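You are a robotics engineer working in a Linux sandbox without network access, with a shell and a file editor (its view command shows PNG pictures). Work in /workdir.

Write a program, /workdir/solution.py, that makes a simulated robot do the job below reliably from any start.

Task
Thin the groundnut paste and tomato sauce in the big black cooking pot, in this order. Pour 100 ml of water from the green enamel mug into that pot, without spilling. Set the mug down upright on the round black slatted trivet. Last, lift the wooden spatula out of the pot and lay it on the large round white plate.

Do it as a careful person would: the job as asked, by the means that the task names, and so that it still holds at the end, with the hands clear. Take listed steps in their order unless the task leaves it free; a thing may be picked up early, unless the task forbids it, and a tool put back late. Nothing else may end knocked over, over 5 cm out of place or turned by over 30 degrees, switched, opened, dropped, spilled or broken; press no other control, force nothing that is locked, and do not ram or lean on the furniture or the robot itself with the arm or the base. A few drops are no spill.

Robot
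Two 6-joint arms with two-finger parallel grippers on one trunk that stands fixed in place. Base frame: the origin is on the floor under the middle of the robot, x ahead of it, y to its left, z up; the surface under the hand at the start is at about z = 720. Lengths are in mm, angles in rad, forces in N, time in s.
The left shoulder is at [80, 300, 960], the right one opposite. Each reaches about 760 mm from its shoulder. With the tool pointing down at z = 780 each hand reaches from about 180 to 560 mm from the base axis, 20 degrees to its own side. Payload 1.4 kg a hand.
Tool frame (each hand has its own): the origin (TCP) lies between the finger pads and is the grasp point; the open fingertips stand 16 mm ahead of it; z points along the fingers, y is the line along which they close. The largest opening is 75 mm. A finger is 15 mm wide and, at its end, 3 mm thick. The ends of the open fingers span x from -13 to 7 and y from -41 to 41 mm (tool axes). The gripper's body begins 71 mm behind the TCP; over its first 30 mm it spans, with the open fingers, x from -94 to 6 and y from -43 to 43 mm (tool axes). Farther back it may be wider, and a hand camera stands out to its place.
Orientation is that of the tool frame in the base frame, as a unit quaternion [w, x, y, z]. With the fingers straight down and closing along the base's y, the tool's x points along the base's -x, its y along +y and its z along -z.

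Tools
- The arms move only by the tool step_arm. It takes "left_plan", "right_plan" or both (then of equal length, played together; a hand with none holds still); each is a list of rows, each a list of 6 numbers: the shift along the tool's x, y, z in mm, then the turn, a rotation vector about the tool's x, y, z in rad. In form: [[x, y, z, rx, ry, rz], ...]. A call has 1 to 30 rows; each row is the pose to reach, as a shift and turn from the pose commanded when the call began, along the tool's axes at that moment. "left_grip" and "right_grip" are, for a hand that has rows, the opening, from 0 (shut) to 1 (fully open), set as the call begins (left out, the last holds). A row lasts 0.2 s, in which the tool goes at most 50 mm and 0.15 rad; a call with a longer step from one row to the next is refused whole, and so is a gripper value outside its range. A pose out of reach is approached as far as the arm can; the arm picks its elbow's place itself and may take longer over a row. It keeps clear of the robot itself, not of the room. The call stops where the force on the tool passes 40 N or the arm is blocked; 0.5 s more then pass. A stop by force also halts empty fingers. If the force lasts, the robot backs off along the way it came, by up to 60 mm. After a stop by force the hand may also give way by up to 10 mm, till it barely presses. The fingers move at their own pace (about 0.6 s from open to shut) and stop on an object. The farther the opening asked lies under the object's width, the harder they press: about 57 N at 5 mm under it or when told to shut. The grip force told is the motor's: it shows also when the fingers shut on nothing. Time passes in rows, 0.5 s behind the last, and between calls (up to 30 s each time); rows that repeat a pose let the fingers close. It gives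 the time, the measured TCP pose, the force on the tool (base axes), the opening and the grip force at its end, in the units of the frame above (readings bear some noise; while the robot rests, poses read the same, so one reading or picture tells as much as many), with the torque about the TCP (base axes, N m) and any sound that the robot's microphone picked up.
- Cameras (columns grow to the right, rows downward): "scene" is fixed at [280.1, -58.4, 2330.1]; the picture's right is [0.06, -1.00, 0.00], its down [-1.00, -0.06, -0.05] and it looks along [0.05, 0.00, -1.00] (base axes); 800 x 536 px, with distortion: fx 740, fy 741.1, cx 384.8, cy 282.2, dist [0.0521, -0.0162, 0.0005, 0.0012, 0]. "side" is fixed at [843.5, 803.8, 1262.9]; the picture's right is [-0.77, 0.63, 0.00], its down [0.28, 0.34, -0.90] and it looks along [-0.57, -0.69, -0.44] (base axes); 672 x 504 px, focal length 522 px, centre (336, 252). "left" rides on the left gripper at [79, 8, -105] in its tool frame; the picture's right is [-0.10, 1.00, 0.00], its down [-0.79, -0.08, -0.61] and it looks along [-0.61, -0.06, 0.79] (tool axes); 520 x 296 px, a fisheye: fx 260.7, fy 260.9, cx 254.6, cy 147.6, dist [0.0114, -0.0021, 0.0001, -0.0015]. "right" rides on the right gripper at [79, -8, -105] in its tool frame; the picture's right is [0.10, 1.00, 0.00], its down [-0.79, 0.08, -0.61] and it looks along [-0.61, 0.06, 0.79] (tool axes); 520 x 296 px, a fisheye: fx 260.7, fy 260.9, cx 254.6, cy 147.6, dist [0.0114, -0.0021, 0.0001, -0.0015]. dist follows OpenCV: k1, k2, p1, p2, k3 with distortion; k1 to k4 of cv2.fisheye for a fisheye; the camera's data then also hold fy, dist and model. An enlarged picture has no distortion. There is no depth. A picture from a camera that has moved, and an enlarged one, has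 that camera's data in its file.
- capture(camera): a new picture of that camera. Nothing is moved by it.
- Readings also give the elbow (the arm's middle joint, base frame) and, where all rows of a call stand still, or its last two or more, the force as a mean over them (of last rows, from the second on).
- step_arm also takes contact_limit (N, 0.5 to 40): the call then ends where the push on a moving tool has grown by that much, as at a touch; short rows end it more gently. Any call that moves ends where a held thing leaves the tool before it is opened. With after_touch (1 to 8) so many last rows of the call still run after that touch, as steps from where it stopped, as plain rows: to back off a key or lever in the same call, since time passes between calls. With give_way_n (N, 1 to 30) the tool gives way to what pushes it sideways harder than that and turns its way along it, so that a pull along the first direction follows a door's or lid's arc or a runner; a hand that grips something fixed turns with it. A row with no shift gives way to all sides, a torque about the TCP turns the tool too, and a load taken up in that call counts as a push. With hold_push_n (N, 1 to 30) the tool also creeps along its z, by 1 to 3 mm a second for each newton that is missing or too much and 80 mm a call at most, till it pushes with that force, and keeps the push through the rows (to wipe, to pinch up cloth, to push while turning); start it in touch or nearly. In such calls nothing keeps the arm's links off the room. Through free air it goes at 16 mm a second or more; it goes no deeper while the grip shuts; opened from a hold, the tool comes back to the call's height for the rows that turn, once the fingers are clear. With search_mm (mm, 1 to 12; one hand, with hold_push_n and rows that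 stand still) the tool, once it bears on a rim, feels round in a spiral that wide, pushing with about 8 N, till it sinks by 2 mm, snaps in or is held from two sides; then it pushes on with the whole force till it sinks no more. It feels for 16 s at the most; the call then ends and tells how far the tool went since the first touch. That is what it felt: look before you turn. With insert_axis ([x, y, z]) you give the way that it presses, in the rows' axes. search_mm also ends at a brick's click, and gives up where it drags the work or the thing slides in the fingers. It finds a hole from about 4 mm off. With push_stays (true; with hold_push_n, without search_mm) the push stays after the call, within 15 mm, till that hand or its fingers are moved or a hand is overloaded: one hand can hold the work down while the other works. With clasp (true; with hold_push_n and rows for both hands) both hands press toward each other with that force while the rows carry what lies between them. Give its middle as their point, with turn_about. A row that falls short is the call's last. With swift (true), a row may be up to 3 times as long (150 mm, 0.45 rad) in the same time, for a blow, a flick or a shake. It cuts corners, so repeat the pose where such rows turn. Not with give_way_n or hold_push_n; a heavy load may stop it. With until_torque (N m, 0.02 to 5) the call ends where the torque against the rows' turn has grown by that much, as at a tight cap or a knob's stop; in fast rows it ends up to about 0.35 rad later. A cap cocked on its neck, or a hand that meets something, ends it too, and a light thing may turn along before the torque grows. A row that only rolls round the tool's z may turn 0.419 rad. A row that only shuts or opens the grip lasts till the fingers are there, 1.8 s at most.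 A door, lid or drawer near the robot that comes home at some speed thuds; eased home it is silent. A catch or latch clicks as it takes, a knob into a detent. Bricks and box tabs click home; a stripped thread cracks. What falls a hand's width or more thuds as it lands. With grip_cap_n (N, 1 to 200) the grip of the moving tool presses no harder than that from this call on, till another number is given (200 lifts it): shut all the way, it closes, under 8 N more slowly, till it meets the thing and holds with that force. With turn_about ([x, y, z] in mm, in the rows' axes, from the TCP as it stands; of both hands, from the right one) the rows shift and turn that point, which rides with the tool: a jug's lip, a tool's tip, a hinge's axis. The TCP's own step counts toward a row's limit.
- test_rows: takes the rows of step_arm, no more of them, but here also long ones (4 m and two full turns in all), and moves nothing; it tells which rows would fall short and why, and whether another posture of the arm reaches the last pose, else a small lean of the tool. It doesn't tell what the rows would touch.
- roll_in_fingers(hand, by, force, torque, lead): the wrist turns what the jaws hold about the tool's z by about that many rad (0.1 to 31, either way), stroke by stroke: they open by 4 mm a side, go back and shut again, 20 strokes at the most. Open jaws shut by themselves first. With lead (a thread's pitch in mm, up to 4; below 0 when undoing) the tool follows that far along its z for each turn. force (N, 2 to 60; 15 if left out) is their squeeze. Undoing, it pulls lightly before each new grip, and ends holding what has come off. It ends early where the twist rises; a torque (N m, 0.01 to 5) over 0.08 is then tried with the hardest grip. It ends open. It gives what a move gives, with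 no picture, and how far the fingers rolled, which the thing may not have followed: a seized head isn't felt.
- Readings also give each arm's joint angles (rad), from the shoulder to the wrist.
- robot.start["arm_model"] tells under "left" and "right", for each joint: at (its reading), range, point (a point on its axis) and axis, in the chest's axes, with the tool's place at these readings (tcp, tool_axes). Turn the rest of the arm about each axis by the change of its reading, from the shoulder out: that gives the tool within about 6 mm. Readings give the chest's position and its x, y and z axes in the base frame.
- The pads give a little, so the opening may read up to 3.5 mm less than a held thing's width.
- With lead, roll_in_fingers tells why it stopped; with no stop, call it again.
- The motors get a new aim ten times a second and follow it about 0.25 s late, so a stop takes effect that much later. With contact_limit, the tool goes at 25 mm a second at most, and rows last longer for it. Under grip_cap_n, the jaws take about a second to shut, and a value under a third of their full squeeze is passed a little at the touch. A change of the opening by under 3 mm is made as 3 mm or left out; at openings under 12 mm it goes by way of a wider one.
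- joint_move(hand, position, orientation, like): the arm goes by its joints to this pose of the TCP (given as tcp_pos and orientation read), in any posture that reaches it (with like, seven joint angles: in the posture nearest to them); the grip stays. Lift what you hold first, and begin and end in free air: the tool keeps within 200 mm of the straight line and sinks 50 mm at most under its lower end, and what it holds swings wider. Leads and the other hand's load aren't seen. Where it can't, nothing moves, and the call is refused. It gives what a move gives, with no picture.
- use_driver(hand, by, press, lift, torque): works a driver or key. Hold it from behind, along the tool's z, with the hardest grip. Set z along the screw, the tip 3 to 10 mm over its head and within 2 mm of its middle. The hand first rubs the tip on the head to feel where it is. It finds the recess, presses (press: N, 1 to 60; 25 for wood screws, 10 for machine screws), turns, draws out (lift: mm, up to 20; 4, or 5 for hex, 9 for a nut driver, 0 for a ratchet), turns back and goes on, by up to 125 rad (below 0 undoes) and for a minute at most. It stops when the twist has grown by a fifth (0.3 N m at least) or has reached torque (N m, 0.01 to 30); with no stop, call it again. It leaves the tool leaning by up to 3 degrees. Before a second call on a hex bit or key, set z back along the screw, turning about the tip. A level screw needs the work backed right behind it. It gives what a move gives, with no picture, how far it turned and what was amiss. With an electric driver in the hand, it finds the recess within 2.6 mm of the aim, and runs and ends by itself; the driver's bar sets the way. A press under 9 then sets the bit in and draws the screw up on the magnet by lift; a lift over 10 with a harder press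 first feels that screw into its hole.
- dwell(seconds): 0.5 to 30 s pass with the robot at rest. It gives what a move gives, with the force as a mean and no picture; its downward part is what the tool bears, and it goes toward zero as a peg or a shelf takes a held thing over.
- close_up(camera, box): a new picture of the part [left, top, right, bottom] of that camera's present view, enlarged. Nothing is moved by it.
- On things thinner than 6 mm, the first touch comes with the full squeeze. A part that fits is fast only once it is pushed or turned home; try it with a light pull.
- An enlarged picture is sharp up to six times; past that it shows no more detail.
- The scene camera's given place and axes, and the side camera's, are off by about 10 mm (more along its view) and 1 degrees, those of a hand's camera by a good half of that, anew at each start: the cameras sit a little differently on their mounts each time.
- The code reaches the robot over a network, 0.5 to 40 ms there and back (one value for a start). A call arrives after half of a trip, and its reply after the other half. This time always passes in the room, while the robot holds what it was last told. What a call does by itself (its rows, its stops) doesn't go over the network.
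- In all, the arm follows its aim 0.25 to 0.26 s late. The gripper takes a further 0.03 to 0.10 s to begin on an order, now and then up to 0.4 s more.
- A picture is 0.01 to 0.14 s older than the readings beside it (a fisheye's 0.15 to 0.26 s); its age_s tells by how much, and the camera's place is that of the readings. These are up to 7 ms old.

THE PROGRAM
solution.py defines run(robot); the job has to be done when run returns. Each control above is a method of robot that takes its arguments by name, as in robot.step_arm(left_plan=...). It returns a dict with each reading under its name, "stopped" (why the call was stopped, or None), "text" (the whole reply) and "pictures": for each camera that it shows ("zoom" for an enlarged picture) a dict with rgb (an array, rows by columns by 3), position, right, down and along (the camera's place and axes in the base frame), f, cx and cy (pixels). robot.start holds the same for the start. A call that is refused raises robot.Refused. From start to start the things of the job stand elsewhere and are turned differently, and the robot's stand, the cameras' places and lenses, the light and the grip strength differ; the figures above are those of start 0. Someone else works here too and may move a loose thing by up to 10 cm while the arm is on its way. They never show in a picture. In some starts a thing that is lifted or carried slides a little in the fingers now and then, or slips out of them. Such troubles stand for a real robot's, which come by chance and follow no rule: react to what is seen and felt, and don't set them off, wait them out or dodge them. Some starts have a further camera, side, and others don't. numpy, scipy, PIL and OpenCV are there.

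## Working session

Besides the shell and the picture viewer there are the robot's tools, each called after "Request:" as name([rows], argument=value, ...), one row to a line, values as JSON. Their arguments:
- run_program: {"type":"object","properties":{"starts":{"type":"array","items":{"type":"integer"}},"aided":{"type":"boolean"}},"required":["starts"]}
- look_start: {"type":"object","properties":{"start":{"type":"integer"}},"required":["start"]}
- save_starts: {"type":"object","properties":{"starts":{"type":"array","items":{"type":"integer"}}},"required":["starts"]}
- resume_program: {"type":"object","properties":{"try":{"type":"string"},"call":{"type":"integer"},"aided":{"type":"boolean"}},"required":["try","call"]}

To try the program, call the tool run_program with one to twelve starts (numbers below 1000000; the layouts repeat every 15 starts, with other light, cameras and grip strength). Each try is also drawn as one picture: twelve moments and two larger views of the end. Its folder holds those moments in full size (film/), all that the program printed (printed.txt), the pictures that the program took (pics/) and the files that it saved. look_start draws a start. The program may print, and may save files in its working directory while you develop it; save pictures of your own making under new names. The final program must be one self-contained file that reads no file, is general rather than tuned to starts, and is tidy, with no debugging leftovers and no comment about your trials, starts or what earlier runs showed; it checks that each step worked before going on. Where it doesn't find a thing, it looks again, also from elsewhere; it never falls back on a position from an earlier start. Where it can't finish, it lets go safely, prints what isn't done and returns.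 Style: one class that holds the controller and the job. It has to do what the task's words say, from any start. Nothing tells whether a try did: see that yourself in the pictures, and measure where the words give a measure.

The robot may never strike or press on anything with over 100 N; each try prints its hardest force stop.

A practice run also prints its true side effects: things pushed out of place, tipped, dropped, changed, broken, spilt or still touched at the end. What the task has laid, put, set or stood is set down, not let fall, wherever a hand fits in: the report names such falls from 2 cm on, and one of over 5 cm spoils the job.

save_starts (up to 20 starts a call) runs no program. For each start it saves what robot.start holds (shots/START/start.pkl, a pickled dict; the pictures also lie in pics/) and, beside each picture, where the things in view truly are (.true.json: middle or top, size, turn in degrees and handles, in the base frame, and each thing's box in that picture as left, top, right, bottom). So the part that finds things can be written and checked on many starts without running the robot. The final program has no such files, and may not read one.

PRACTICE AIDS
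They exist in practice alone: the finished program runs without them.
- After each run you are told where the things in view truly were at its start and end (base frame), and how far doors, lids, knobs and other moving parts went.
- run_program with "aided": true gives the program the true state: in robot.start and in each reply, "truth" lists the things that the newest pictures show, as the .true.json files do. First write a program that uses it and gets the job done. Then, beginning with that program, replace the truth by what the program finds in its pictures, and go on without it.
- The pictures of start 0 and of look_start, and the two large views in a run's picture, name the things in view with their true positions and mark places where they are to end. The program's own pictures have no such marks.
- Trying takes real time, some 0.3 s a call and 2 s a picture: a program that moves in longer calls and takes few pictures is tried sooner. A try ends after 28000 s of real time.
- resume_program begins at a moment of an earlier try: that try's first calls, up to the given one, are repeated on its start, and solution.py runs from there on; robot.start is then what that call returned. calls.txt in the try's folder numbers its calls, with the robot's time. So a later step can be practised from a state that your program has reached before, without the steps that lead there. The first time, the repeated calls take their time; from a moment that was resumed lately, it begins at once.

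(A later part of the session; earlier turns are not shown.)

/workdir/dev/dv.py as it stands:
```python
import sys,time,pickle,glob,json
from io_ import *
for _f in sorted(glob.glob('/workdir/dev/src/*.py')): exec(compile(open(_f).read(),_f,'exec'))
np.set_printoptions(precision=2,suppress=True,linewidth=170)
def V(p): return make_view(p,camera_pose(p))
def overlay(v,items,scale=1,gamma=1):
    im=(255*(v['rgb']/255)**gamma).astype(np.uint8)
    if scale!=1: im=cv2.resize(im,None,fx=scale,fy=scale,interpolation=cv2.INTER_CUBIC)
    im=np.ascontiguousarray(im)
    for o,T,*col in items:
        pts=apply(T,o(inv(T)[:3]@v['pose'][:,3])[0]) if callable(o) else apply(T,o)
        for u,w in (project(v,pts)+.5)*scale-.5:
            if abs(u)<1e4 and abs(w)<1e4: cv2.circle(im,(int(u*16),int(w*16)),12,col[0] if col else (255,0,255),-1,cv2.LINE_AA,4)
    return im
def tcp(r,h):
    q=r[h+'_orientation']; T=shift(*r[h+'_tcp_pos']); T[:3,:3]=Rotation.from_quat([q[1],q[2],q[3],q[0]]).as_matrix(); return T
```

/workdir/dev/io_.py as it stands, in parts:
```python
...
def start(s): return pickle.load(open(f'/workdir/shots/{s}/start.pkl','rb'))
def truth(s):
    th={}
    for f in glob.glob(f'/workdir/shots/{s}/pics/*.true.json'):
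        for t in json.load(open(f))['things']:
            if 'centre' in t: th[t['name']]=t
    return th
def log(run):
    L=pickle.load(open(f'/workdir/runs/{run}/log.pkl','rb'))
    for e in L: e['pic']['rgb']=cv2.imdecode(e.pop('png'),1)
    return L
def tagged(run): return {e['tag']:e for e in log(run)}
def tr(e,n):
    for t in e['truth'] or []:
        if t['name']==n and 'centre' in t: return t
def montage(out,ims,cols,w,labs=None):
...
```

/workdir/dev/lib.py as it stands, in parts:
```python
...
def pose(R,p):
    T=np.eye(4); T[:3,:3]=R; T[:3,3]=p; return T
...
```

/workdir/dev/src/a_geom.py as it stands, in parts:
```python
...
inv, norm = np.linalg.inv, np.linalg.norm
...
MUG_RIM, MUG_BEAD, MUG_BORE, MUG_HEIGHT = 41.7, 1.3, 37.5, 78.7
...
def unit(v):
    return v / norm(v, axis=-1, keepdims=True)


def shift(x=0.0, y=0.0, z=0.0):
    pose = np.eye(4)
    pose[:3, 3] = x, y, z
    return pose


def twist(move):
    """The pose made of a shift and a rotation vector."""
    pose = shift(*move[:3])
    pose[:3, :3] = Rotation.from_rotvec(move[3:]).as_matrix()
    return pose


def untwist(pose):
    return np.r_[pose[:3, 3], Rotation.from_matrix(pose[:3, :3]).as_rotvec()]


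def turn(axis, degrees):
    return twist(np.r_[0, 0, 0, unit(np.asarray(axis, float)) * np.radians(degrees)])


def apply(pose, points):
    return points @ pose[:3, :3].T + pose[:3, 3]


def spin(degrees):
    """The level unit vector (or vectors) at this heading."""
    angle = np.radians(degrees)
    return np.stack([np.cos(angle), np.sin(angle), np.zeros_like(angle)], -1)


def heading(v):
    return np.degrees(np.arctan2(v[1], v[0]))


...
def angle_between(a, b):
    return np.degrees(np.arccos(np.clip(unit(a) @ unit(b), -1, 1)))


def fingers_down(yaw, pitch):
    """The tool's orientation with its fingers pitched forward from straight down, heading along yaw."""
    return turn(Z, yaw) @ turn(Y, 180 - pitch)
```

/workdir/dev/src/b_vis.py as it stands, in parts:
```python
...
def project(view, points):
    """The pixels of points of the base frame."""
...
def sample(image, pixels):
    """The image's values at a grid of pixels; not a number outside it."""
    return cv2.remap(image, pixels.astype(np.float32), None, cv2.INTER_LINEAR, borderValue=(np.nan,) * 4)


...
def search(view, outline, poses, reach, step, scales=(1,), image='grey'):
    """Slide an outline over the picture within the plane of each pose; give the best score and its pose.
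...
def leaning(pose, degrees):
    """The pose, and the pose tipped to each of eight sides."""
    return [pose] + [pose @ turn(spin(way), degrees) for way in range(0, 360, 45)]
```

View /workdir/view/a.png

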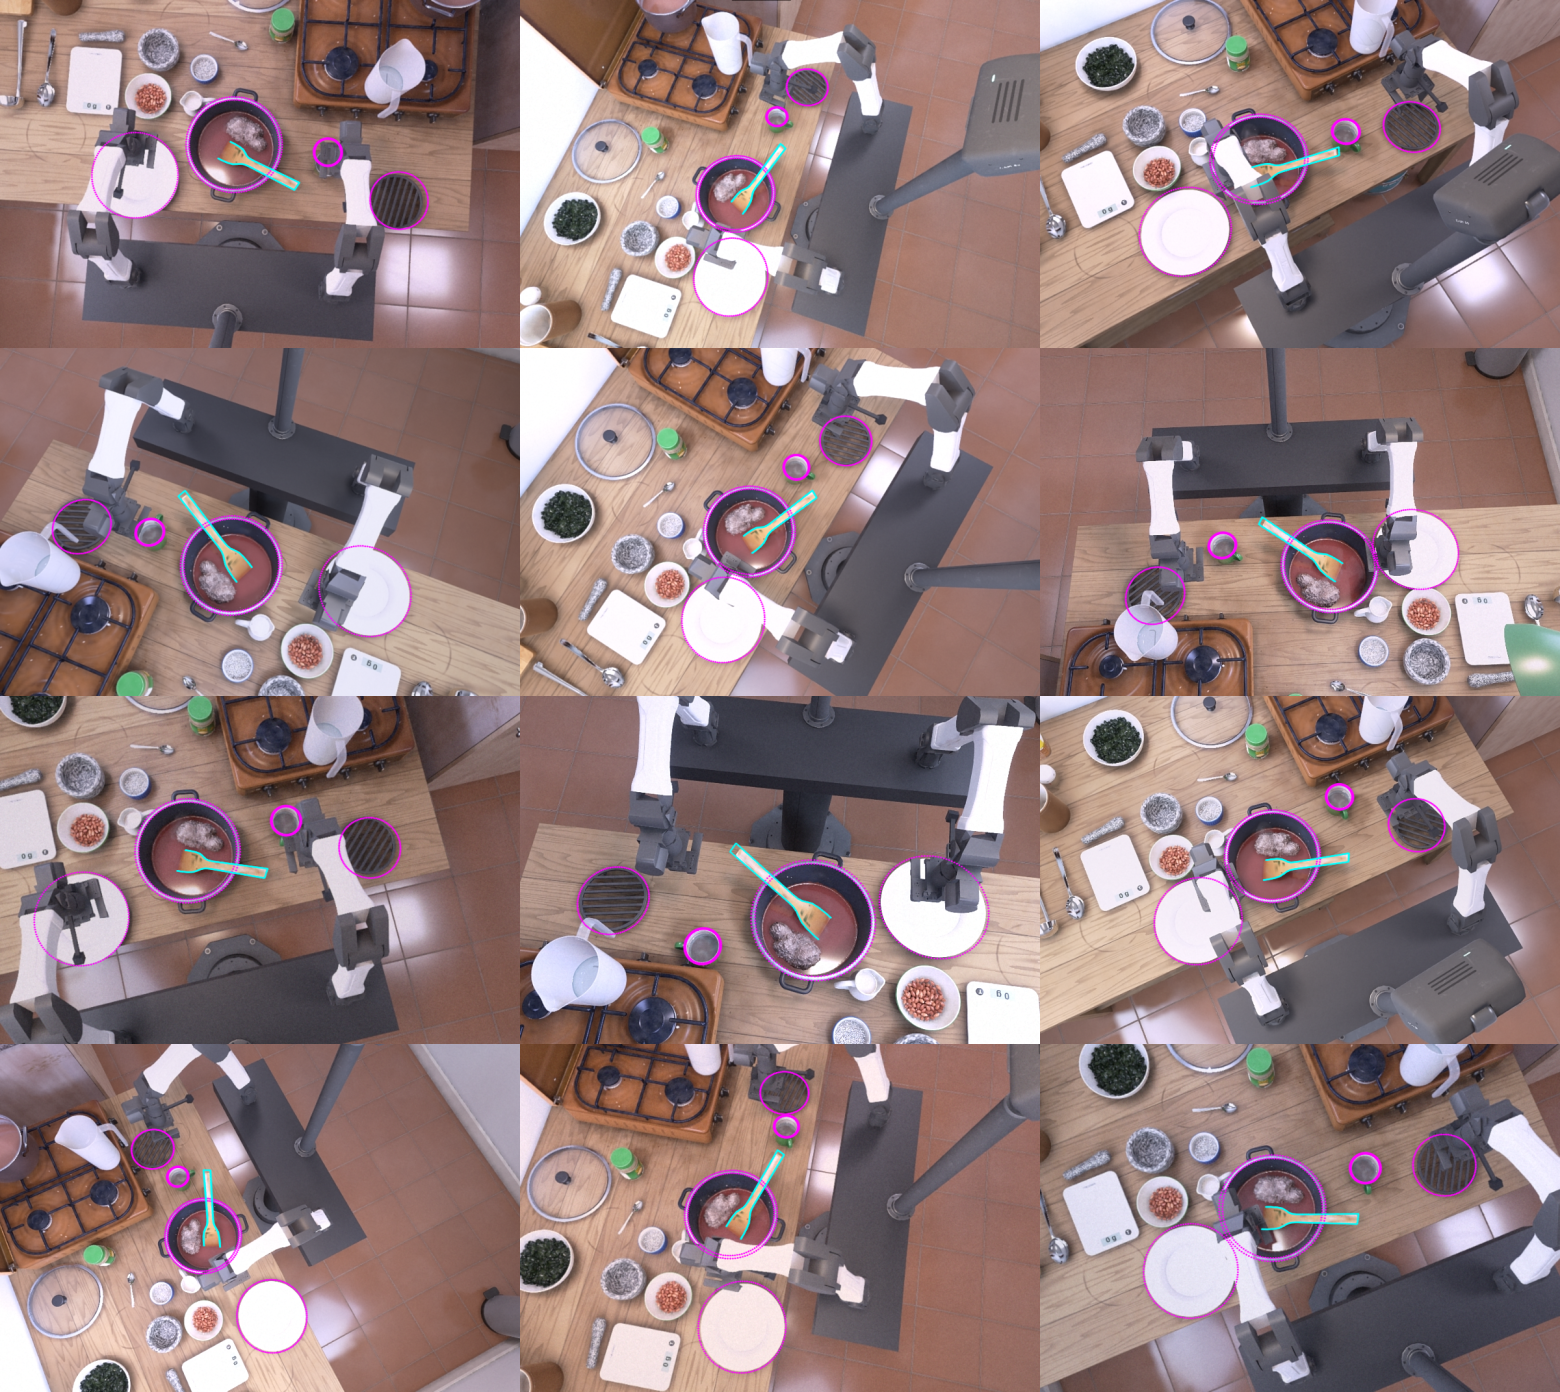

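```bash
cd /workdir/dev; cat > t_rad.py <<'E'
from dv import *
def centres(v,th):
    out={}
    for n,o,z,sc in (('black cooking pot',POT_OUTLINE,836,1.035),('dinner plate',PLATE_OUTLINE,744,1),('trivet',TRIVET_OUTLINE,737,1)):
        if n not in th: return
        s,T=search(v,o,[shift(*th[n]['centre'][:2],z)],60,1.5,sc*np.arange(.96,1.045,.005))
        out[n]=(s,T,np.r_[th[n]['centre'][:2],z],o)
    return out
rows=[]
L=[(s,V(start(s)['pictures']['scene']),truth(s),None) for s in range(20)]
for r in('004_start0','004_start11'):
    a=tagged(r); L.append((r,V(a['clear']['pic']),{t['name']:t for t in a['clear']['truth'] if 'centre' in t},a))
for s,v,th,a in L:
    c=centres(v,th)
    if not c or min(x[0] for x in c.values())<.3: continue
    px=np.array([project(v,x[1][:3,3]) for x in c.values()]); W=np.array([x[2] for x in c.values()]); P0=v['pose']
    def res(x): return np.r_[(project(dict(v,pose=P0@twist(x)),W)-px).ravel()/.4,x/[10,10,30,.017,.017,.017]]
    o=least_squares(res,np.zeros(6),x_scale=[10,10,30,.017,.017,.017]); P1=P0@twist(o.x)
    k=[norm(x[2]-P1[:3,3])/norm(x[1][:3,3]-P0[:3,3]) for x in c.values()]; rows.append(k)
    print(s,o.x[:3],np.round(k,3),[round(x[0],2) for x in c.values()])
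    if a:
        for tag,n,z,rr in(('sc_mug','enamel mug',798.7,np.arange(35,50,.1)),('sc_pot','black cooking pot',837,np.arange(130,158,.2))):
            w=V(a[tag]['pic']); w['pose']=P1; ol=MUG_OUTLINE if 'mug' in n else POT_OUTLINE
            sc,T=search(w,ol,[shift(*th[n]['centre'][:2],z)],30,.7,np.arange(.98,1.1,.005)); f,T=fit(w,ol,T,(2,1),(30,30,60,.1,.1,.1))
            kk=(P1[2,3]-z)/(P1[2,3]-T[2,3]); C=P1[:3,3]+(T[:3,3]-P1[:3,3])*kk
            pr=np.nanmedian(sample(w['grey'],project(w,C+rr[:,None,None]*spin(np.arange(360.)))),1); g=np.gradient(pr)
            print('   ',tag,round(f,2),'scale %.4f'%kk,C-np.r_[th[n]['centre'][:2],z],[(round(rr[i],1),round(g[i],1)) for i in range(1,len(g)-1) if abs(g[i])>2 and abs(g[i])>=max(abs(g[i-1]),abs(g[i+1]))])
print(np.median(rows,0),np.std(rows,0))
E
time python t_rad.py | sed 's/np.float..//g'
```

```text
0 [ 9.73  1.51 22.15] [1.03 0.99 0.95] [0.78, 0.42, 0.53]
1 [-10.12  15.15  -7.6 ] [1.04 1.   0.99] [0.65, 0.46, 0.46]
2 [4.57 6.78 7.13] [1.04 1.01 1.01] [0.44, 0.82, 0.6]
4 [  2.29  -4.42 -14.84] [1.04 1.   1.01] [0.65, 0.5, 0.51]
5 [  8.78  -1.09 -25.65] [1.05 1.01 0.98] [0.67, 0.5, 0.31]
6 [ 3.45 -1.9   4.  ] [1.04 1.   1.  ] [0.77, 0.44, 0.44]
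7 [-8.57  3.97  9.65] [1.04 1.01 1.02] [0.76, 0.62, 0.45]
8 [  1.55   8.4  -17.11] [1.04 1.   0.99] [0.67, 0.56, 0.35]
9 [6.6  2.57 3.71] [1.03 1.   1.03] [0.6, 0.71, 0.4]
10 [ 4.13 13.85 -2.46] [1.04 1.   1.01] [0.56, 0.73, 0.36]
11 [ -9.5    0.7  -13.09] [1.04 1.   1.02] [0.58, 0.64, 0.42]
12 [  5.1    3.94 -10.94] [1.03 1.01 1.03] [0.56, 0.62, 0.36]
13 [ 4.37 -9.9  -4.98] [1.04 1.   1.02] [0.79, 0.65, 0.36]
14 [ -2.1   10.94 -10.11] [1.04 1.   1.01] [0.68, 0.64, 0.47]
15 [ 1.32  3.35 -0.85] [1.03 1.01 1.  ] [0.76, 0.44, 0.52]
16 [-1.46  0.14 -0.15] [1.03 1.   1.  ] [0.77, 0.48, 0.38]
17 [  5.21   1.53 -10.56] [1.03 1.01 1.01] [0.57, 0.73, 0.51]
19 [ 1.88  1.69 17.94] [1.03 1.   1.01] [0.54, 0.57, 0.55]
004_start0 [-10.32   7.54  -1.48] [1.04 1.01 0.98] [0.78, 0.76, 0.56]
    sc_mug 0.96 scale 1.0422 [-13.65  -7.94   0.  ] [((39.4), (13.1)), ((40.4), (4.1)), ((42.1), (-22.4)), ((42.9), (5.3)), ((43.8), (-5.1)), ((44.8), (6.4))]
    sc_pot 0.59 scale 1.0547 [ 0.57 -0.21  0.  ] [((141.4), (16.8)), ((145.2), (-2.3)), ((145.8), (-3.2)), ((147.2), (-3.7)), ((149.0), (-7.9)), ((149.6), (-5.6))]
004_start11 [ -1.15  -2.79 -12.12] [1.04 1.01 1.01] [0.79, 0.79, 0.61]
    sc_mug 0.98 scale 1.0311 [14.59 -4.21  0.  ] [((37.1), (3.0)), ((37.7), (2.1)), ((38.3), (2.4)), ((38.8), (5.3)), ((39.4), (5.1)), ((40.0), (3.6)), ((41.6), (-21.0)), ((42.4), (4.2)), ((43.4), (-4.3)), ((44.4), (6.4))]
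    sc_pot 0.58 scale 1.0487 [-0.02 -0.6   0.  ] [((140.6), (17.0)), ((142.6), (-2.0)), ((143.4), (-2.1)), ((144.6), (-3.0)), ((145.6), (-3.1)), ((146.4), (-3.2)), ((147.2), (-2.3)), ((148.0), (-7.1)), ((149.2), (-2.8))]
[1.04 1.   1.01] [0.   0.   0.02]
real	0m7.167s
user	0m6.863s
sys	0m0.381s
```

```bash
cd /workdir/dev; sed -i 's/^MUG_RIM.*/MUG_RIM, MUG_BEAD, MUG_BORE, MUG_HEIGHT = 43.2, 1.35, 38.9, 79.5/; s/^POT_RIM.*/POT_RIM, POT_BEAD, POT_HEIGHT = 145.0, 4.2, 117.0/; s/^PLATE_RADIUS.*/PLATE_RADIUS, PLATE_HEIGHT = 135.5, 24.0/; s/^TRIVET_RADIUS.*/TRIVET_RADIUS, TRIVET_HEIGHT = 91.0, 18.0/' src/a_geom.py
python - <<'E'
s=open('src/a_geom.py').read()
import re
s=re.sub(r"SPATULA = np.array\(.*?\]\]\)","SPATULA = np.array([[-165, 12.6], [-60, 11.8], [20, 11.2], [39, 12.2], [51, 15.5], [64, 22.3], [78, 28.3],\n                    [98, 31.7], [124, 33.2], [145, 33.2]])",s,flags=re.S)
open('src/a_geom.py','w').write(s)
E
cat t_jug.py | head -30; python - <<'E'
from dv import *
for s in range(15):
    th=truth(s); g=lambda n:np.array(th[n]['centre'][:2]).astype(int) if n in th else None
    m=th['enamel mug']; ax=np.array(m['centre'][:2])-16*spin(m['yaw'])[:2]
    st=start(s)
    print(s,'mug',ax.round().astype(int),int(m['yaw']),'pot',g('black cooking pot'),'triv',g('trivet'),'jug',g('plastic jug'),'plate',g('dinner plate'),'knob',g('back left ring knob'),'L',np.round(st['left_tcp_pos']).astype(int),'R',np.round(st['right_tcp_pos']).astype(int))
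print(th['plastic jug'],[ (k,v['centre'],v['size']) for k,v in th.items() if 'stove' in k or 'cooker' in k or 'hob' in k]); print(list(th))
E
python - <<'E'
from dv import *
# draw tool-frame boxes on the left camera's picture of the right gripper
e=tagged('004_start0')['pour_l']; v=V(e['pic']); T=e['right']
import itertools
def box(lo,hi):
    c=np.array(list(itertools.product(*zip(lo,hi))),float); return np.concatenate([np.linspace(a,b,25) for a in c for b in c if (a!=b).sum()==1])
ims=[]
B=[(box((-94,-43,-101),(6,43,-71)),(0,255,255)),(box((-75,-32,-200),(-12,32,-101)),(255,255,0)),(box((65,-25,-125),(100,10,-95)),(255,0,255))]
ims.append(overlay(v,[(b,T,c) for b,c in B],3,.6)[300:888,400:1200])
for s in (0,2,7):
    st=start(s)
    if 'side' in st['pictures']:
        v=V(st['pictures']['side']); im=overlay(v,[(b,tcp(st,'left'),c) for b,c in B],4,.6); u=(project(v,apply(tcp(st,'left'),np.array([0,0,-110.])))*4).astype(int)
        ims.append(im[max(0,u[1]-400):u[1]+400,max(0,u[0]-400):u[0]+400])
montage('a.png',ims,2,760)
E
```

```text
from lib import *; from io_ import *
def tri(obs):
    A=np.zeros((3,3));b=np.zeros(3)
    for s,uv in obs:
        p=start(s)['pictures']['scene']; d=rays(p,uv)[0]; o=p['position']-np.r_[truth(s)['plastic jug']['centre'][:2],0]
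        M=np.eye(3)-np.outer(d,d); A+=M;b+=M@o
    return np.linalg.solve(A,b)
print('handle outer top',tri([(0,(588,179)),(1,(356,62)),(7,(142,368)),(6,(507,123)),(8,(540,82))]))
print('beam',onplane(start(0)['pictures']['scene'],[(135,370),(578,400),(127,492)],900))
for s in (0,2,7):
  print(s,onplane(start(s)['pictures']['scene'],{0:[(135,365),(578,400),(127,492)],2:[(299,444)],7:[(230,106)]}[s],900))
# fingertip nominal projections
p=start(0)['pictures']['right']; b=start(0)
q=b['right_orientation'];R=Rot.from_quat([q[1],q[2],q[3],q[0]]).as_matrix()
for x in (-13,-3,7):
  print(x,proj(p,np.array(b['right_tcp_pos'])+np.array([[x,-37.5,16],[x,37.5,16]])@R.T).ravel())
0 mug [ 446 -283] 17 pot [480  18] triv [ 341 -513] jug [ 670 -423] plate [366 333] knob [ 617 -365] L [394 298 890] R [ 396 -300  884]
1 mug [ 430 -268] 174 pot [480 101] triv [ 352 -481] jug [ 670 -423] plate [410 401] knob [ 617 -365] L [393 301 892] R [ 398 -300  884]
2 mug [ 445 -107] -170 pot [480 187] triv [ 380 -336] jug [ 670 -323] plate [410 487] knob [ 617 -265] L [398 299 885] R [ 395 -300  884]
3 mug [ 421 -264] -180 pot [430  16] triv [ 460 -508] jug [ 620 -423] plate [336 423] knob [ 567 -365] L [398 300 886] R [ 397 -303  885]
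4 mug [ 466 -127] -172 pot [480 148] triv [ 369 -327] jug [ 670 -373] plate [410 448] knob [ 617 -315] L [397 300 886] R [ 396 -300  884]
5 mug [ 335 -202] 56 pot [430 136] triv [ 462 -429] jug [ 620 -373] plate [360 436] knob [ 567 -315] L [397 298 886] R [ 398 -300  884]
6 mug [ 560 -282] 157 pot [530  18] triv [ 439 -518] jug [ 720 -423] plate [415 375] knob [ 667 -365] L [397 302 886] R [ 398 -300  885]
7 mug [ 622 -221] -88 pot [530  38] triv [ 512 -491] jug [ 720 -423] plate [434 353] knob [ 667 -365] L [398 300 885] R [ 397 -300  885]
8 mug [ 591 -178] 174 pot [489 110] triv [ 408 -400] jug [ 720 -373] plate [419 410] knob [ 667 -315] L [398 300 885] R [ 398 -300  884]
9 mug [ 471 -144] -180 pot [480 136] triv [ 516 -340] jug [ 670 -323] plate [380 538] knob [ 617 -265] L [398 301 886] R [ 393 -300  884]
10 mug [ 364 -254] 114 pot [480 114] triv [ 395 -436] jug [ 670 -423] plate [378 451] knob [ 617 -365] L [399 300 886] R [ 397 -303  884]
11 mug [488 -88] 168 pot [480 204] triv [ 409 -335] jug [ 670 -323] plate [410 504] knob [ 617 -265] L [397 297 885] R [ 397 -300  884]
12 mug [ 412 -179] -176 pot [480 121] triv [ 515 -385] jug [ 670 -323] plate [379 429] knob [ 617 -265] L [397 301 887] R [ 394 -301  884]
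13 mug [ 517 -254] 9 pot [480  35] triv [ 461 -438] jug [ 670 -423] plate [410 335] knob [ 617 -365] L [398 301 886] R [ 397 -303  885]
14 mug [ 558 -156] -173 pot [480 118] triv [ 441 -353] jug [ 670 -323] plate [376 463] knob [ 617 -265] L [396 300 887] R [ 397 -300  884]
{'name': 'plastic jug', 'centre': [670.0, -323.0, 937.0], 'size': [192.0, 124.0, 212.0], 'yaw': -4.0, 'tilt': 0, 'foot_top_z': [831.0, 1043.0], 'box': [-39, 210, 54, 355]} []
['enamel mug', 'black cooking pot', 'wooden spatula', 'dinner plate', 'trivet', 'back left ring knob', 'milk jug', 'back right ring knob', 'plastic jug', 'groundnut bowl', 'front left ring knob', 'groundnut paste', 'front right ring knob', 'kitchen scale tare button', 'salt dish']
```

View /workdir/view/a.png

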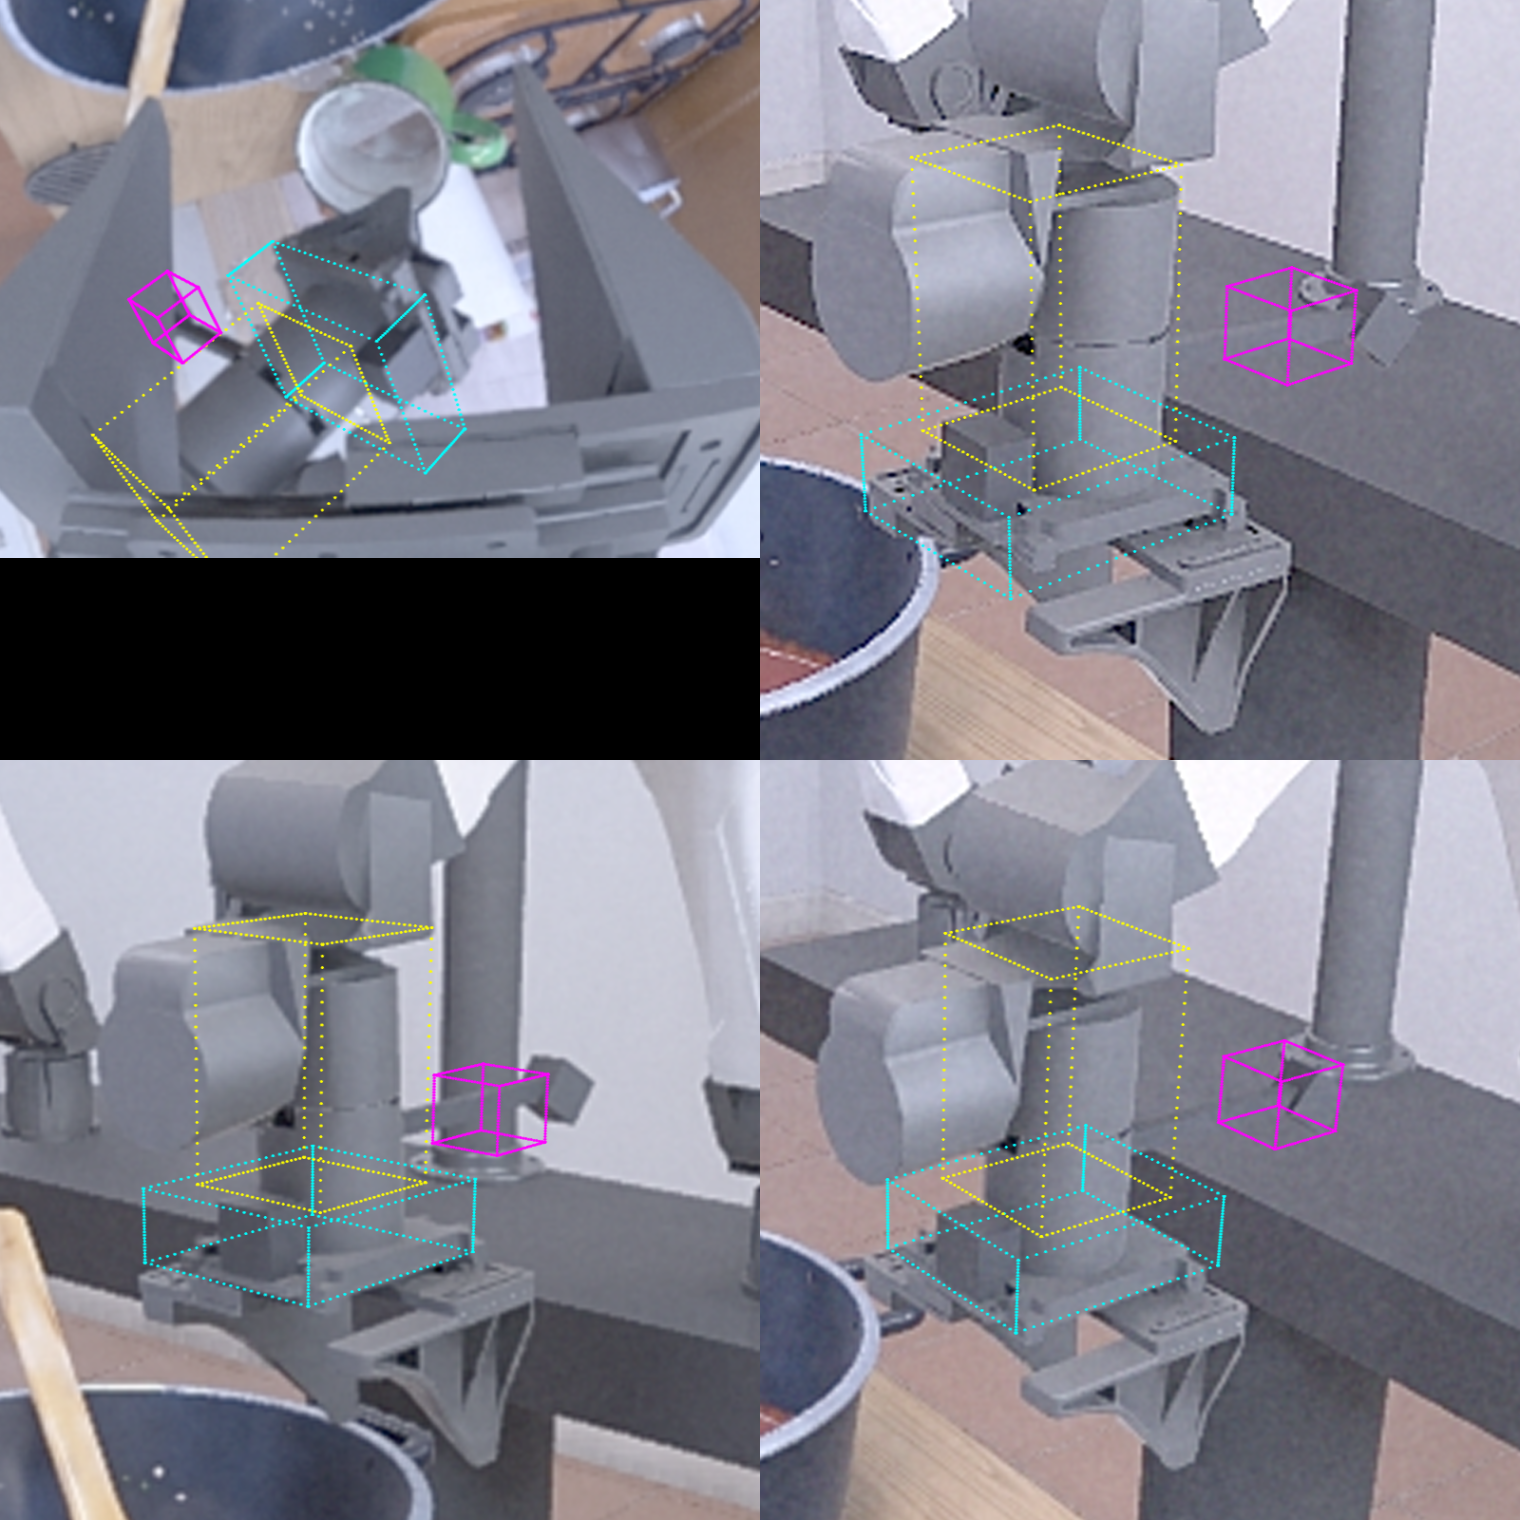

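```bash
cd /workdir; cat > solution.py <<'E'
def run(robot):
    def show(tag,r):
        print('==',tag,r['stopped'],[k for k in r if k not in robot.start]); print('\n'.join(l for l in r['text'].split('\n') if not l.startswith(('right_','chest','left_elbow','left_wrist_t','left_orient','right joints'))))
    show('up',robot.step_arm(left_plan=[[0,0,-40*k,0,0,0] for k in range(1,8)]))
    show('hold',robot.step_arm(left_plan=[[0,0,0,0,0,0]]*3))
    show('down',robot.step_arm(left_plan=[[0,0,20*k,0,0,0] for k in range(1,4)]))
    show('cap',robot.step_arm(left_plan=[[0,0,0,0,0,0]],left_grip=0.25))
    show('cap',robot.step_arm(left_plan=[[0,0,0,0,0,0]],left_grip=0,grip_cap_n=4))
    show('cap',robot.step_arm(left_plan=[[0,0,0,0,0,0]],left_grip=0,grip_cap_n=200))
    show('touch',robot.step_arm(left_plan=[[0,0,5*k,0,0,0] for k in range(1,9)],contact_limit=3))
    print(robot.test_rows(left_plan=[[0,0,-400,0,0,0]])['text'])
E
```

```text
(no output)
```

Request:
run_program(starts=[0], aided=true)

```text
start 0: the program ran to its end; ended at 8 s after 8 calls; force stops 0; side effects: none; picture: runs/005_start0/film.png
truly, at the start (base frame, mm): enamel mug middle [461.0, -278.0, 760.0], turned 17.0 degrees; black cooking pot middle [480.0, 18.0, 780.0], turned 180.0 degrees; trivet top [341.0, -513.0, 738.0], turned -13.0 degrees; wooden spatula middle [420.0, -55.0, 816.0], turned 64.0 degrees; dinner plate middle [366.0, 333.0, 732.0], turned -87.0 degrees; front left ring knob middle [617.0, -255.0, 767.0], turned to 0.0 degrees (shut 0.0, open 160.0); back left ring knob middle [617.0, -365.0, 767.0], turned to 0.0 degrees (shut 0.0, open 160.0); trivet middle [341.0, -513.0, 729.0], turned -13.0 degrees; groundnut bowl middle [625.0, 308.0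, 754.0], turned 180.0 degrees; kitchen scale tare button middle [589.0, 448.0, 739.0], slid to -0.0 (shut 0.0, open 2.0); milk jug middle [615.0, 143.0, 770.0], turned -80.0 degrees; plastic jug middle [670.0, -423.0, 937.0], turned -4.0 degrees; back right ring knob middle [617.0, -500.0, 767.0], turned to 0.0 degrees (shut 0.0, open 160.0); groundnut paste middle [533.0, -22.0, 743.0]; large burner cap middle [758.0, -299.0, 830.0], turned -180.0 degrees; kitchen scale middle [675.0, 503.0, 729.0], turned -90.0 degrees
truly, at the end (base frame, mm): enamel mug middle [461.0, -278.0, 760.0], turned 17.0 degrees; black cooking pot middle [480.0, 18.0, 780.0], turned 180.0 degrees; trivet top [341.0, -513.0, 738.0], turned -13.0 degrees; wooden spatula middle [420.0, -55.0, 816.0], turned 64.0 degrees; dinner plate middle [366.0, 333.0, 732.0], turned -87.0 degrees; front left ring knob middle [617.0, -255.0, 767.0], turned to 0.0 degrees (shut 0.0, open 160.0); back left ring knob middle [617.0, -365.0, 767.0], turned to 0.0 degrees (shut 0.0, open 160.0); trivet middle [341.0, -513.0, 729.0], turned -13.0 degrees; groundnut bowl middle [625.0, 308.0, 754.0], turned 180.0 degrees; plastic jug middle [670.0, -423.0, 937.0], turned -4.0 degrees; milk jug middle [615.0, 143.0, 770.0], turned -80.0 degrees; kitchen scale tare button middle [589.0, 448.0, 739.0], slid to -0.0 (shut 0.0, open 2.0); back right ring knob middle [617.0, -500.0, 767.0], turned to 0.0 degrees (shut 0.0, open 160.0); groundnut paste middle [533.0, -22.0, 743.0]; large burner cap middle [758.0, -299.0, 830.0], turned -180.0 degrees; front right ring knob middle [617.0, -610.0, 767.0], turned to 0.0 degrees (shut 0.0, open 160.0)
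truly, parts that move: front left ring knob turns from 0 (shut) to 160 (open) degrees: 0 at the start, 0 to 0 on the way, 0 at the end; back left ring knob turns from 0 (shut) to 160 (open) degrees: 0 at the start, 0 to 0 on the way, 0 at the end; kitchen scale tare button slides from 0 (shut) to 2 (open) mm: -0 at the start, -0 to -0 on the way, -0 at the end; back right ring knob turns from 0 (shut) to 160 (open) degrees: 0 at the start, 0 to 0 on the way, 0 at the end; front right ring knob turns from 0 (shut) to 160 (open) degrees: 0 at the start, 0 to 0 on the way, 0 at the end
: [1.43, 0.15, -0.75]
left_opening: 75.0
left_grip_force: 0.2
left_joint angles: [0.003, 0.454, 0.0, 1.18, 1.529, 1.562, -0.003]
left joints allow a turn about the tool's z of: [2.094, -2.094]
== down None ["left joints allow a turn about the tool's z of"]
t: 3.4
left_tcp_pos: [394.8, 297.9, 944.4]
left_wrist_force: [9.1, 0.0, 1.8]
left_opening: 75.0
left_grip_force: 0.1
left_joint angles: [0.003, 0.436, 0.0, 1.436, 1.288, 1.562, -0.003]
left joints allow a turn about the tool's z of: [2.094, -2.094]
== cap None ['left_mean force', 'right_mean force', "left joints allow a turn about the tool's z of"]
t: 4.5
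left_tcp_pos: [394.7, 297.6, 944.2]
left_wrist_force: [2.3, -0.1, 0.7]
left_mean force: [2.51, -0.14, 0.83]
left_opening: 18.9
left_grip_force: 0.0
left_joint angles: [0.003, 0.436, 0.0, 1.436, 1.288, 1.562, -0.003]
left joints allow a turn about the tool's z of: [2.094, -2.094]
== cap None ['left_mean force', 'right_mean force', "left joints allow a turn about the tool's z of"]
t: 6.0
left_tcp_pos: [394.6, 297.5, 944.3]
left_wrist_force: [2.5, 0.3, 1.0]
left_mean force: [3.21, 0.09, 0.53]
left_opening: 0.0
left_grip_force: 0.0
left_joint angles: [0.003, 0.436, 0.0, 1.436, 1.288, 1.562, -0.003]
left joints allow a turn about the tool's z of: [2.094, -2.094]
== cap None ['left_mean force', 'right_mean force', "left joints allow a turn about the tool's z of"]
t: 6.7
left_tcp_pos: [394.6, 297.5, 944.3]
left_wrist_force: [2.0, -0.1, 0.5]
left_mean force: [2.79, -0.16, 0.28]
left_opening: 0.0
left_grip_force: 0.1
left_joint angles: [0.003, 0.436, 0.0, 1.436, 1.288, 1.562, -0.003]
left joints allow a turn about the tool's z of: [2.094, -2.094]
== touch stopped in row 3 (left hand): the force on the tool changed by as much as was asked; the commanded pose now lies on the row's line, as far along as the tool got ["left joints allow a turn about the tool's z of", 'stopped in row 3 (left hand)']
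t: 7.9
left_tcp_pos: [393.3, 298.1, 937.3]
left_wrist_force: [-1.9, -0.3, -1.9]
left_opening: 0.0
left_grip_force: 0.0
left_joint angles: [0.002, 0.436, 0.0, 1.464, 1.264, 1.562, -0.003]
left joints allow a turn about the tool's z of: [2.094, -2.094]
stopped in row 3 (left hand): the force on the tool changed by as much as was asked; the commanded pose now lies on the row's line, as far along as the tool got
left hand would fall short: row 1 (row 1: joint 4 at its end (1 is at the shoulder); short by 331.0 mm and 0.0 rad; no clear posture reaches the last pose from here)
```

```bash
cd /workdir; head -22 runs/005_start0/printed.txt
```

```text
== up None ['left hand out of reach, approached as far as the arm can', "left joints allow a turn about the tool's z of"]
t: 1.2
left_tcp_pos: [394.5, 297.9, 1002.6]
left_wrist_force: [0.6, 0.6, -0.6]
left_opening: 75.0
left_grip_force: 0.1
left_joint angles: [0.003, 0.454, 0.0, 1.18, 1.531, 1.562, -0.003]
left hand out of reach, approached as far as the arm can: row 3 (row 3: joint 4 at its end (1 is at the shoulder); short by 4.0 mm and 0.0 rad)
left joints allow a turn about the tool's z of: [2.094, -2.094]
== hold None ['left_mean force', 'right_mean force', "left joints allow a turn about the tool's z of"]
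t: 2.3
left_tcp_pos: [394.6, 298.0, 1002.7]
left_wrist_force: [0.9, 0.4, -0.8]
left_mean force: [1.43, 0.15, -0.75]
left_opening: 75.0
left_grip_force: 0.2
left_joint angles: [0.003, 0.454, 0.0, 1.18, 1.529, 1.562, -0.003]
left joints allow a turn about the tool's z of: [2.094, -2.094]
== down None ["left joints allow a turn about the tool's z of"]
t: 3.4
left_tcp_pos: [394.8, 297.9, 944.4]
left_wrist_force: [9.1, 0.0, 1.8]
```

```bash
cd /workdir/dev; cat > src/c_arm.py <<'E'

# ---------------------------------------------------------------- the arms

SHOULDER = {'left': np.array([60.0, 300.0, 960.0]), 'right': np.array([60.0, -300.0, 960.0])}
BEAM = np.array([[-65.0, -430.0, 840.0], [170.0, 430.0, 900.0]])
# Balls (x, y, z, radius) that stand for the hand and for the things that it carries, each in its own frame.
HAND_BALLS = np.array([[-15, 45, -55, 25], [-15, -45, -55, 25], [-44, 0, -85, 50], [-44, 0, -150, 42],
                       [-100, 0, -165, 45], [35, 0, -112, 15], [92, 0, -112, 24]], float)
MUG_BALLS = np.array([[*(28 * spin(way))[:2], z, 17] for way in range(0, 360, 45) for z in (-14, -65)])
HANDLE_BALLS = np.array([[60, 0, -25, 16], [55, 0, -50, 16]], float)
SPATULA_BALLS = np.array([[x, 0, 0, 12] for x in range(-155, 70, 25)] + [[x, y, 0, 10] for x in (95, 125, 158)
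                                                                        for y in (-24, 24)], float)


def placed(pose, balls):
    """Balls as they lie when their frame has this pose, or each of these poses."""
    centres = balls[:, :3] @ np.swapaxes(pose[..., :3, :3], -1, -2) + pose[..., None, :3, 3]
    return np.concatenate([centres, np.broadcast_to(balls[:, 3:], centres.shape[:-1] + (1,))], -1)


def reach_margin(hand, poses):
    """How far the tool's poses lie inside the arm's reach, in mm, with a joint's 0.01 rad counted as 2 mm."""
    x, z = poses[..., :3, 0], poses[..., :3, 2]
    wrist = poses[..., :3, 3] - 166.2 * z - 44.3 * x - SHOULDER[hand]
    ahead = unit(wrist * [1, 1, 0])
    side = np.cross(Z, ahead)
    pitch = np.arctan2((z * ahead).sum(-1), z[..., 2]) % (2 * np.pi)
    link = np.sin(pitch)[..., None] * ahead + np.cos(pitch)[..., None] * Z
    hinge = np.cross(side, link)
    roll = np.arctan2((np.cross(hinge, x) * z).sum(-1), (hinge * x).sum(-1))
    lean = np.arcsin(np.clip((z * side).sum(-1), -1, 1))
    out, up = ((wrist - 74 * link) * ahead).sum(-1) - 20, (wrist - 74 * link)[..., 2]
    upper, lower, span = 264.0, 252.2, np.hypot(out, up)
    elbow = np.arccos(np.clip((span ** 2 - upper ** 2 - lower ** 2) / (2 * upper * lower), -1, 1))
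    bend = pitch - np.arctan2(out, up) + np.arctan2(lower * np.sin(elbow), upper + lower * np.cos(elbow)) - elbow - 0.24
    joints = np.min([1.536 - abs(bend), 1.536 - abs(lean), 2.059 - abs(roll), 2.75 - elbow], 0)
    return np.minimum(2 * (upper + lower - span), 200 * joints)


def about_shoulder(hand, degrees):
    return shift(*SHOULDER[hand]) @ turn(Z, degrees) @ shift(*-SHOULDER[hand])


def bearing(hand, pose):
    """The heading of a pose's origin as seen from the hand's shoulder."""
    return heading(pose[:3, 3] - SHOULDER[hand])


def sweep(hand, start, end, fractions):
    """Poses on the way from start to end, swinging round the shoulder."""
    first, last = bearing(hand, start), bearing(hand, end)
    start, end = about_shoulder(hand, -first) @ start, about_shoulder(hand, -last) @ end
    fractions = np.asarray(fractions)[:, None]
    swing = Rotation.from_rotvec(np.radians(first + fractions * (last - first)) * Z).as_matrix()
    twisted = start[:3, :3] @ Rotation.from_rotvec(fractions * untwist(inv(start) @ end)[3:]).as_matrix()
    arm = start[:3, 3] + fractions * (end - start)[:3, 3] - SHOULDER[hand]
    poses = np.tile(np.eye(4), (len(fractions), 1, 1))
    poses[:, :3, :3], poses[:, :3, 3] = swing @ twisted, (swing @ arm[..., None])[..., 0] + SHOULDER[hand]
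    return poses


def trace(hand, route, step, ease=False):
    """Poses along a route, step mm (or a quarter as many degrees) apart; closer at its ends if eased."""
    legs = list(zip(route, route[1:]))
    moves = [untwist(inv(start) @ end) for start, end in legs]
    marks = np.cumsum([0] + [max(norm(move[:3]), 4 * np.degrees(norm(move[3:])), 1e-3) for move in moves])
    count = int(np.ceil(marks[-1] / step)) + 2 * ease
    speed = np.minimum(np.minimum(np.arange(count, 0, -1), np.arange(1, count + 1)), 3 if ease else 1)
    at = np.interp(np.cumsum(speed) / speed.sum() * marks[-1], marks, np.arange(len(marks)))
    leg = np.minimum(at.astype(int), len(legs) - 1)
    return np.concatenate([sweep(hand, *legs[k], at[leg == k] - k) for k in np.unique(leg)])


def offset_by(pose, offset):
    """The pose shifted, and turned about its own origin, along the base's axes."""
    moved = pose.copy()
    moved[..., :3, :3] = Rotation.from_rotvec(offset[..., 3:]).as_matrix() @ pose[..., :3, :3]
    moved[..., :3, 3] += offset[..., :3]
    return moved


def offset_between(pose, goal):
    return np.r_[(goal - pose)[:3, 3], Rotation.from_matrix(goal[:3, :3] @ pose[:3, :3].T).as_rotvec()]


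def facing(pose, yaw):
    """The pose of a round thing, turned about its own axis so that its x heads along yaw."""
    side = unit(np.cross(pose[:3, 2], spin(yaw)))
    turned = pose.copy()
    turned[:3, 0], turned[:3, 1] = np.cross(side, pose[:3, 2]), side
    return turned


# ---------------------------------------------------------------- water

def volume_at(depth):
    """The water in the upright mug when it stands this far below the rim."""
    return np.pi * MUG_BORE ** 2 * (MUG_FLOOR - depth) / 1000


def volume_held(tilt):
    """The water that stays in the mug at this tilt."""
    across = np.linspace(-MUG_BORE, MUG_BORE, 200)
    height = np.clip(MUG_FLOOR + LIP_GAIN - (LIP_RADIUS - across) * np.tan(np.radians(tilt)), 0, MUG_FLOOR)
    return np.average(height, weights=np.sqrt(np.maximum(MUG_BORE ** 2 - across ** 2, 0))) * np.pi * MUG_BORE ** 2 / 1000


def tilt_holding(volume):
    return brentq(lambda tilt: volume_held(tilt) - np.clip(volume, 1, volume_held(1) - 1), 1, 89)
E
sed -i 's/^POT_RIM/MUG_FLOOR, LIP_RADIUS, LIP_GAIN = 76.0, 43.2, 2.5\nPOT_RIM/' src/a_geom.py
cat > t_lev.py <<'E'
from dv import *
ims=[]
def findmug(v,c0):
    s,T=search(v,MUG_OUTLINE,leaning(shift(*c0),4),50,1.,np.arange(.85,1.16,.025)); f,T=fit(v,MUG_OUTLINE,T,(2.5,1.5,.8,.6),(30,10)); return s,f,T
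for r,k in (('004_start0','look_z'),('004_start0','pre_z'),('004_start11','look_z'),('004_start0','after_z')):
    e=tagged(r)[k]; v=V(e['pic']); m=tr(e,'enamel mug'); t=time.time()
    s,f,T=findmug(v,np.array(m['centre'])+[0,0,39]-16*spin(m['yaw'])); print(r,k,round(s,2),round(f,2),T[:3,3]-(np.array(m['centre'])+[0,0,39]-16*spin(m['yaw'])),np.degrees(T[:2,2]),time.time()-t)
    T=facing(T,heading(T[:3,3]-v['pose'][:3,3]))
    dep=np.arange(0,85,.25); g=MUG_BORE*spin(np.arange(-95,95,.5))[None]-dep[:,None,None]*Z
    im=np.nan_to_num(sample(v['rgb'],project(v,apply(T,g)))); 
    L=np.log(im+5); b=(L[...,1]+L[...,2])/2-L[...,0]; bb=cv2.GaussianBlur(b,(0,0),2); bb-=np.median(bb[40:80,100:280])
    ims+= [im,np.clip(128+bb*900,0,255)]
    pl=np.zeros((340,380,3),np.uint8)
    for pr,col,k_ in((np.median(b[:,120:260],1),(0,255,255),1200),(np.median(L.mean(2)[:,120:260],1),(255,255,255),500),(np.median((L[...,2]-L[...,1])[:,120:260],1),(255,0,255),1200)):
        cv2.polylines(pl,[np.c_[190+(pr-np.median(pr[40:80]))*k_,np.arange(340)].astype(np.int32)],False,col)
    pl[::40,::3]=90; ims.append(pl)
e=tagged('004_start0')['pour58_z']; v=V(e['pic'])
G=turn(X,9)@fingers_down(0,35); G[:3,3]=[0,-39,-10]; M=e['right']@inv(G)
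s,T=search(v,MUG_OUTLINE,leaning(M,8),50,1.,np.arange(.85,1.16,.025)); f,T=fit(v,MUG_OUTLINE,T,(2.5,1.5,.8,.6),(30,10)); print(s,f,angle_between(T[:3,2],Z))
circ=lambda r,z:r*spin(np.arange(0,360,4.))+z*Z
cv2.imwrite('../view/b.png',overlay(v,[(MUG_OUTLINE,T),(circ(38.9,-76),T,(255,0,0)),(circ(38.9,-24.4),T,(255,255,0))],2)[150:700,250:850,::-1])
montage('a.png',ims,6,260)
E
python t_lev.py
```

```text
004_start0 look_z 0.75 0.9 [-1.22  2.6  -2.38] [ 0.95 -2.43] 0.4126243591308594
004_start0 pre_z 0.64 0.62 [-0.7   0.08 -0.08] [ 1.06 -1.6 ] 0.4388236999511719
004_start11 look_z 0.73 0.81 [-0.2   5.11  2.54] [-1.49 -0.59] 0.392864465713501
004_start0 after_z 0.74 0.43 [-7.19  9.95  9.61] [ 0.75 -1.69] 0.42931246757507324
0.5929657220840454 0.775 52.25841598521845
```

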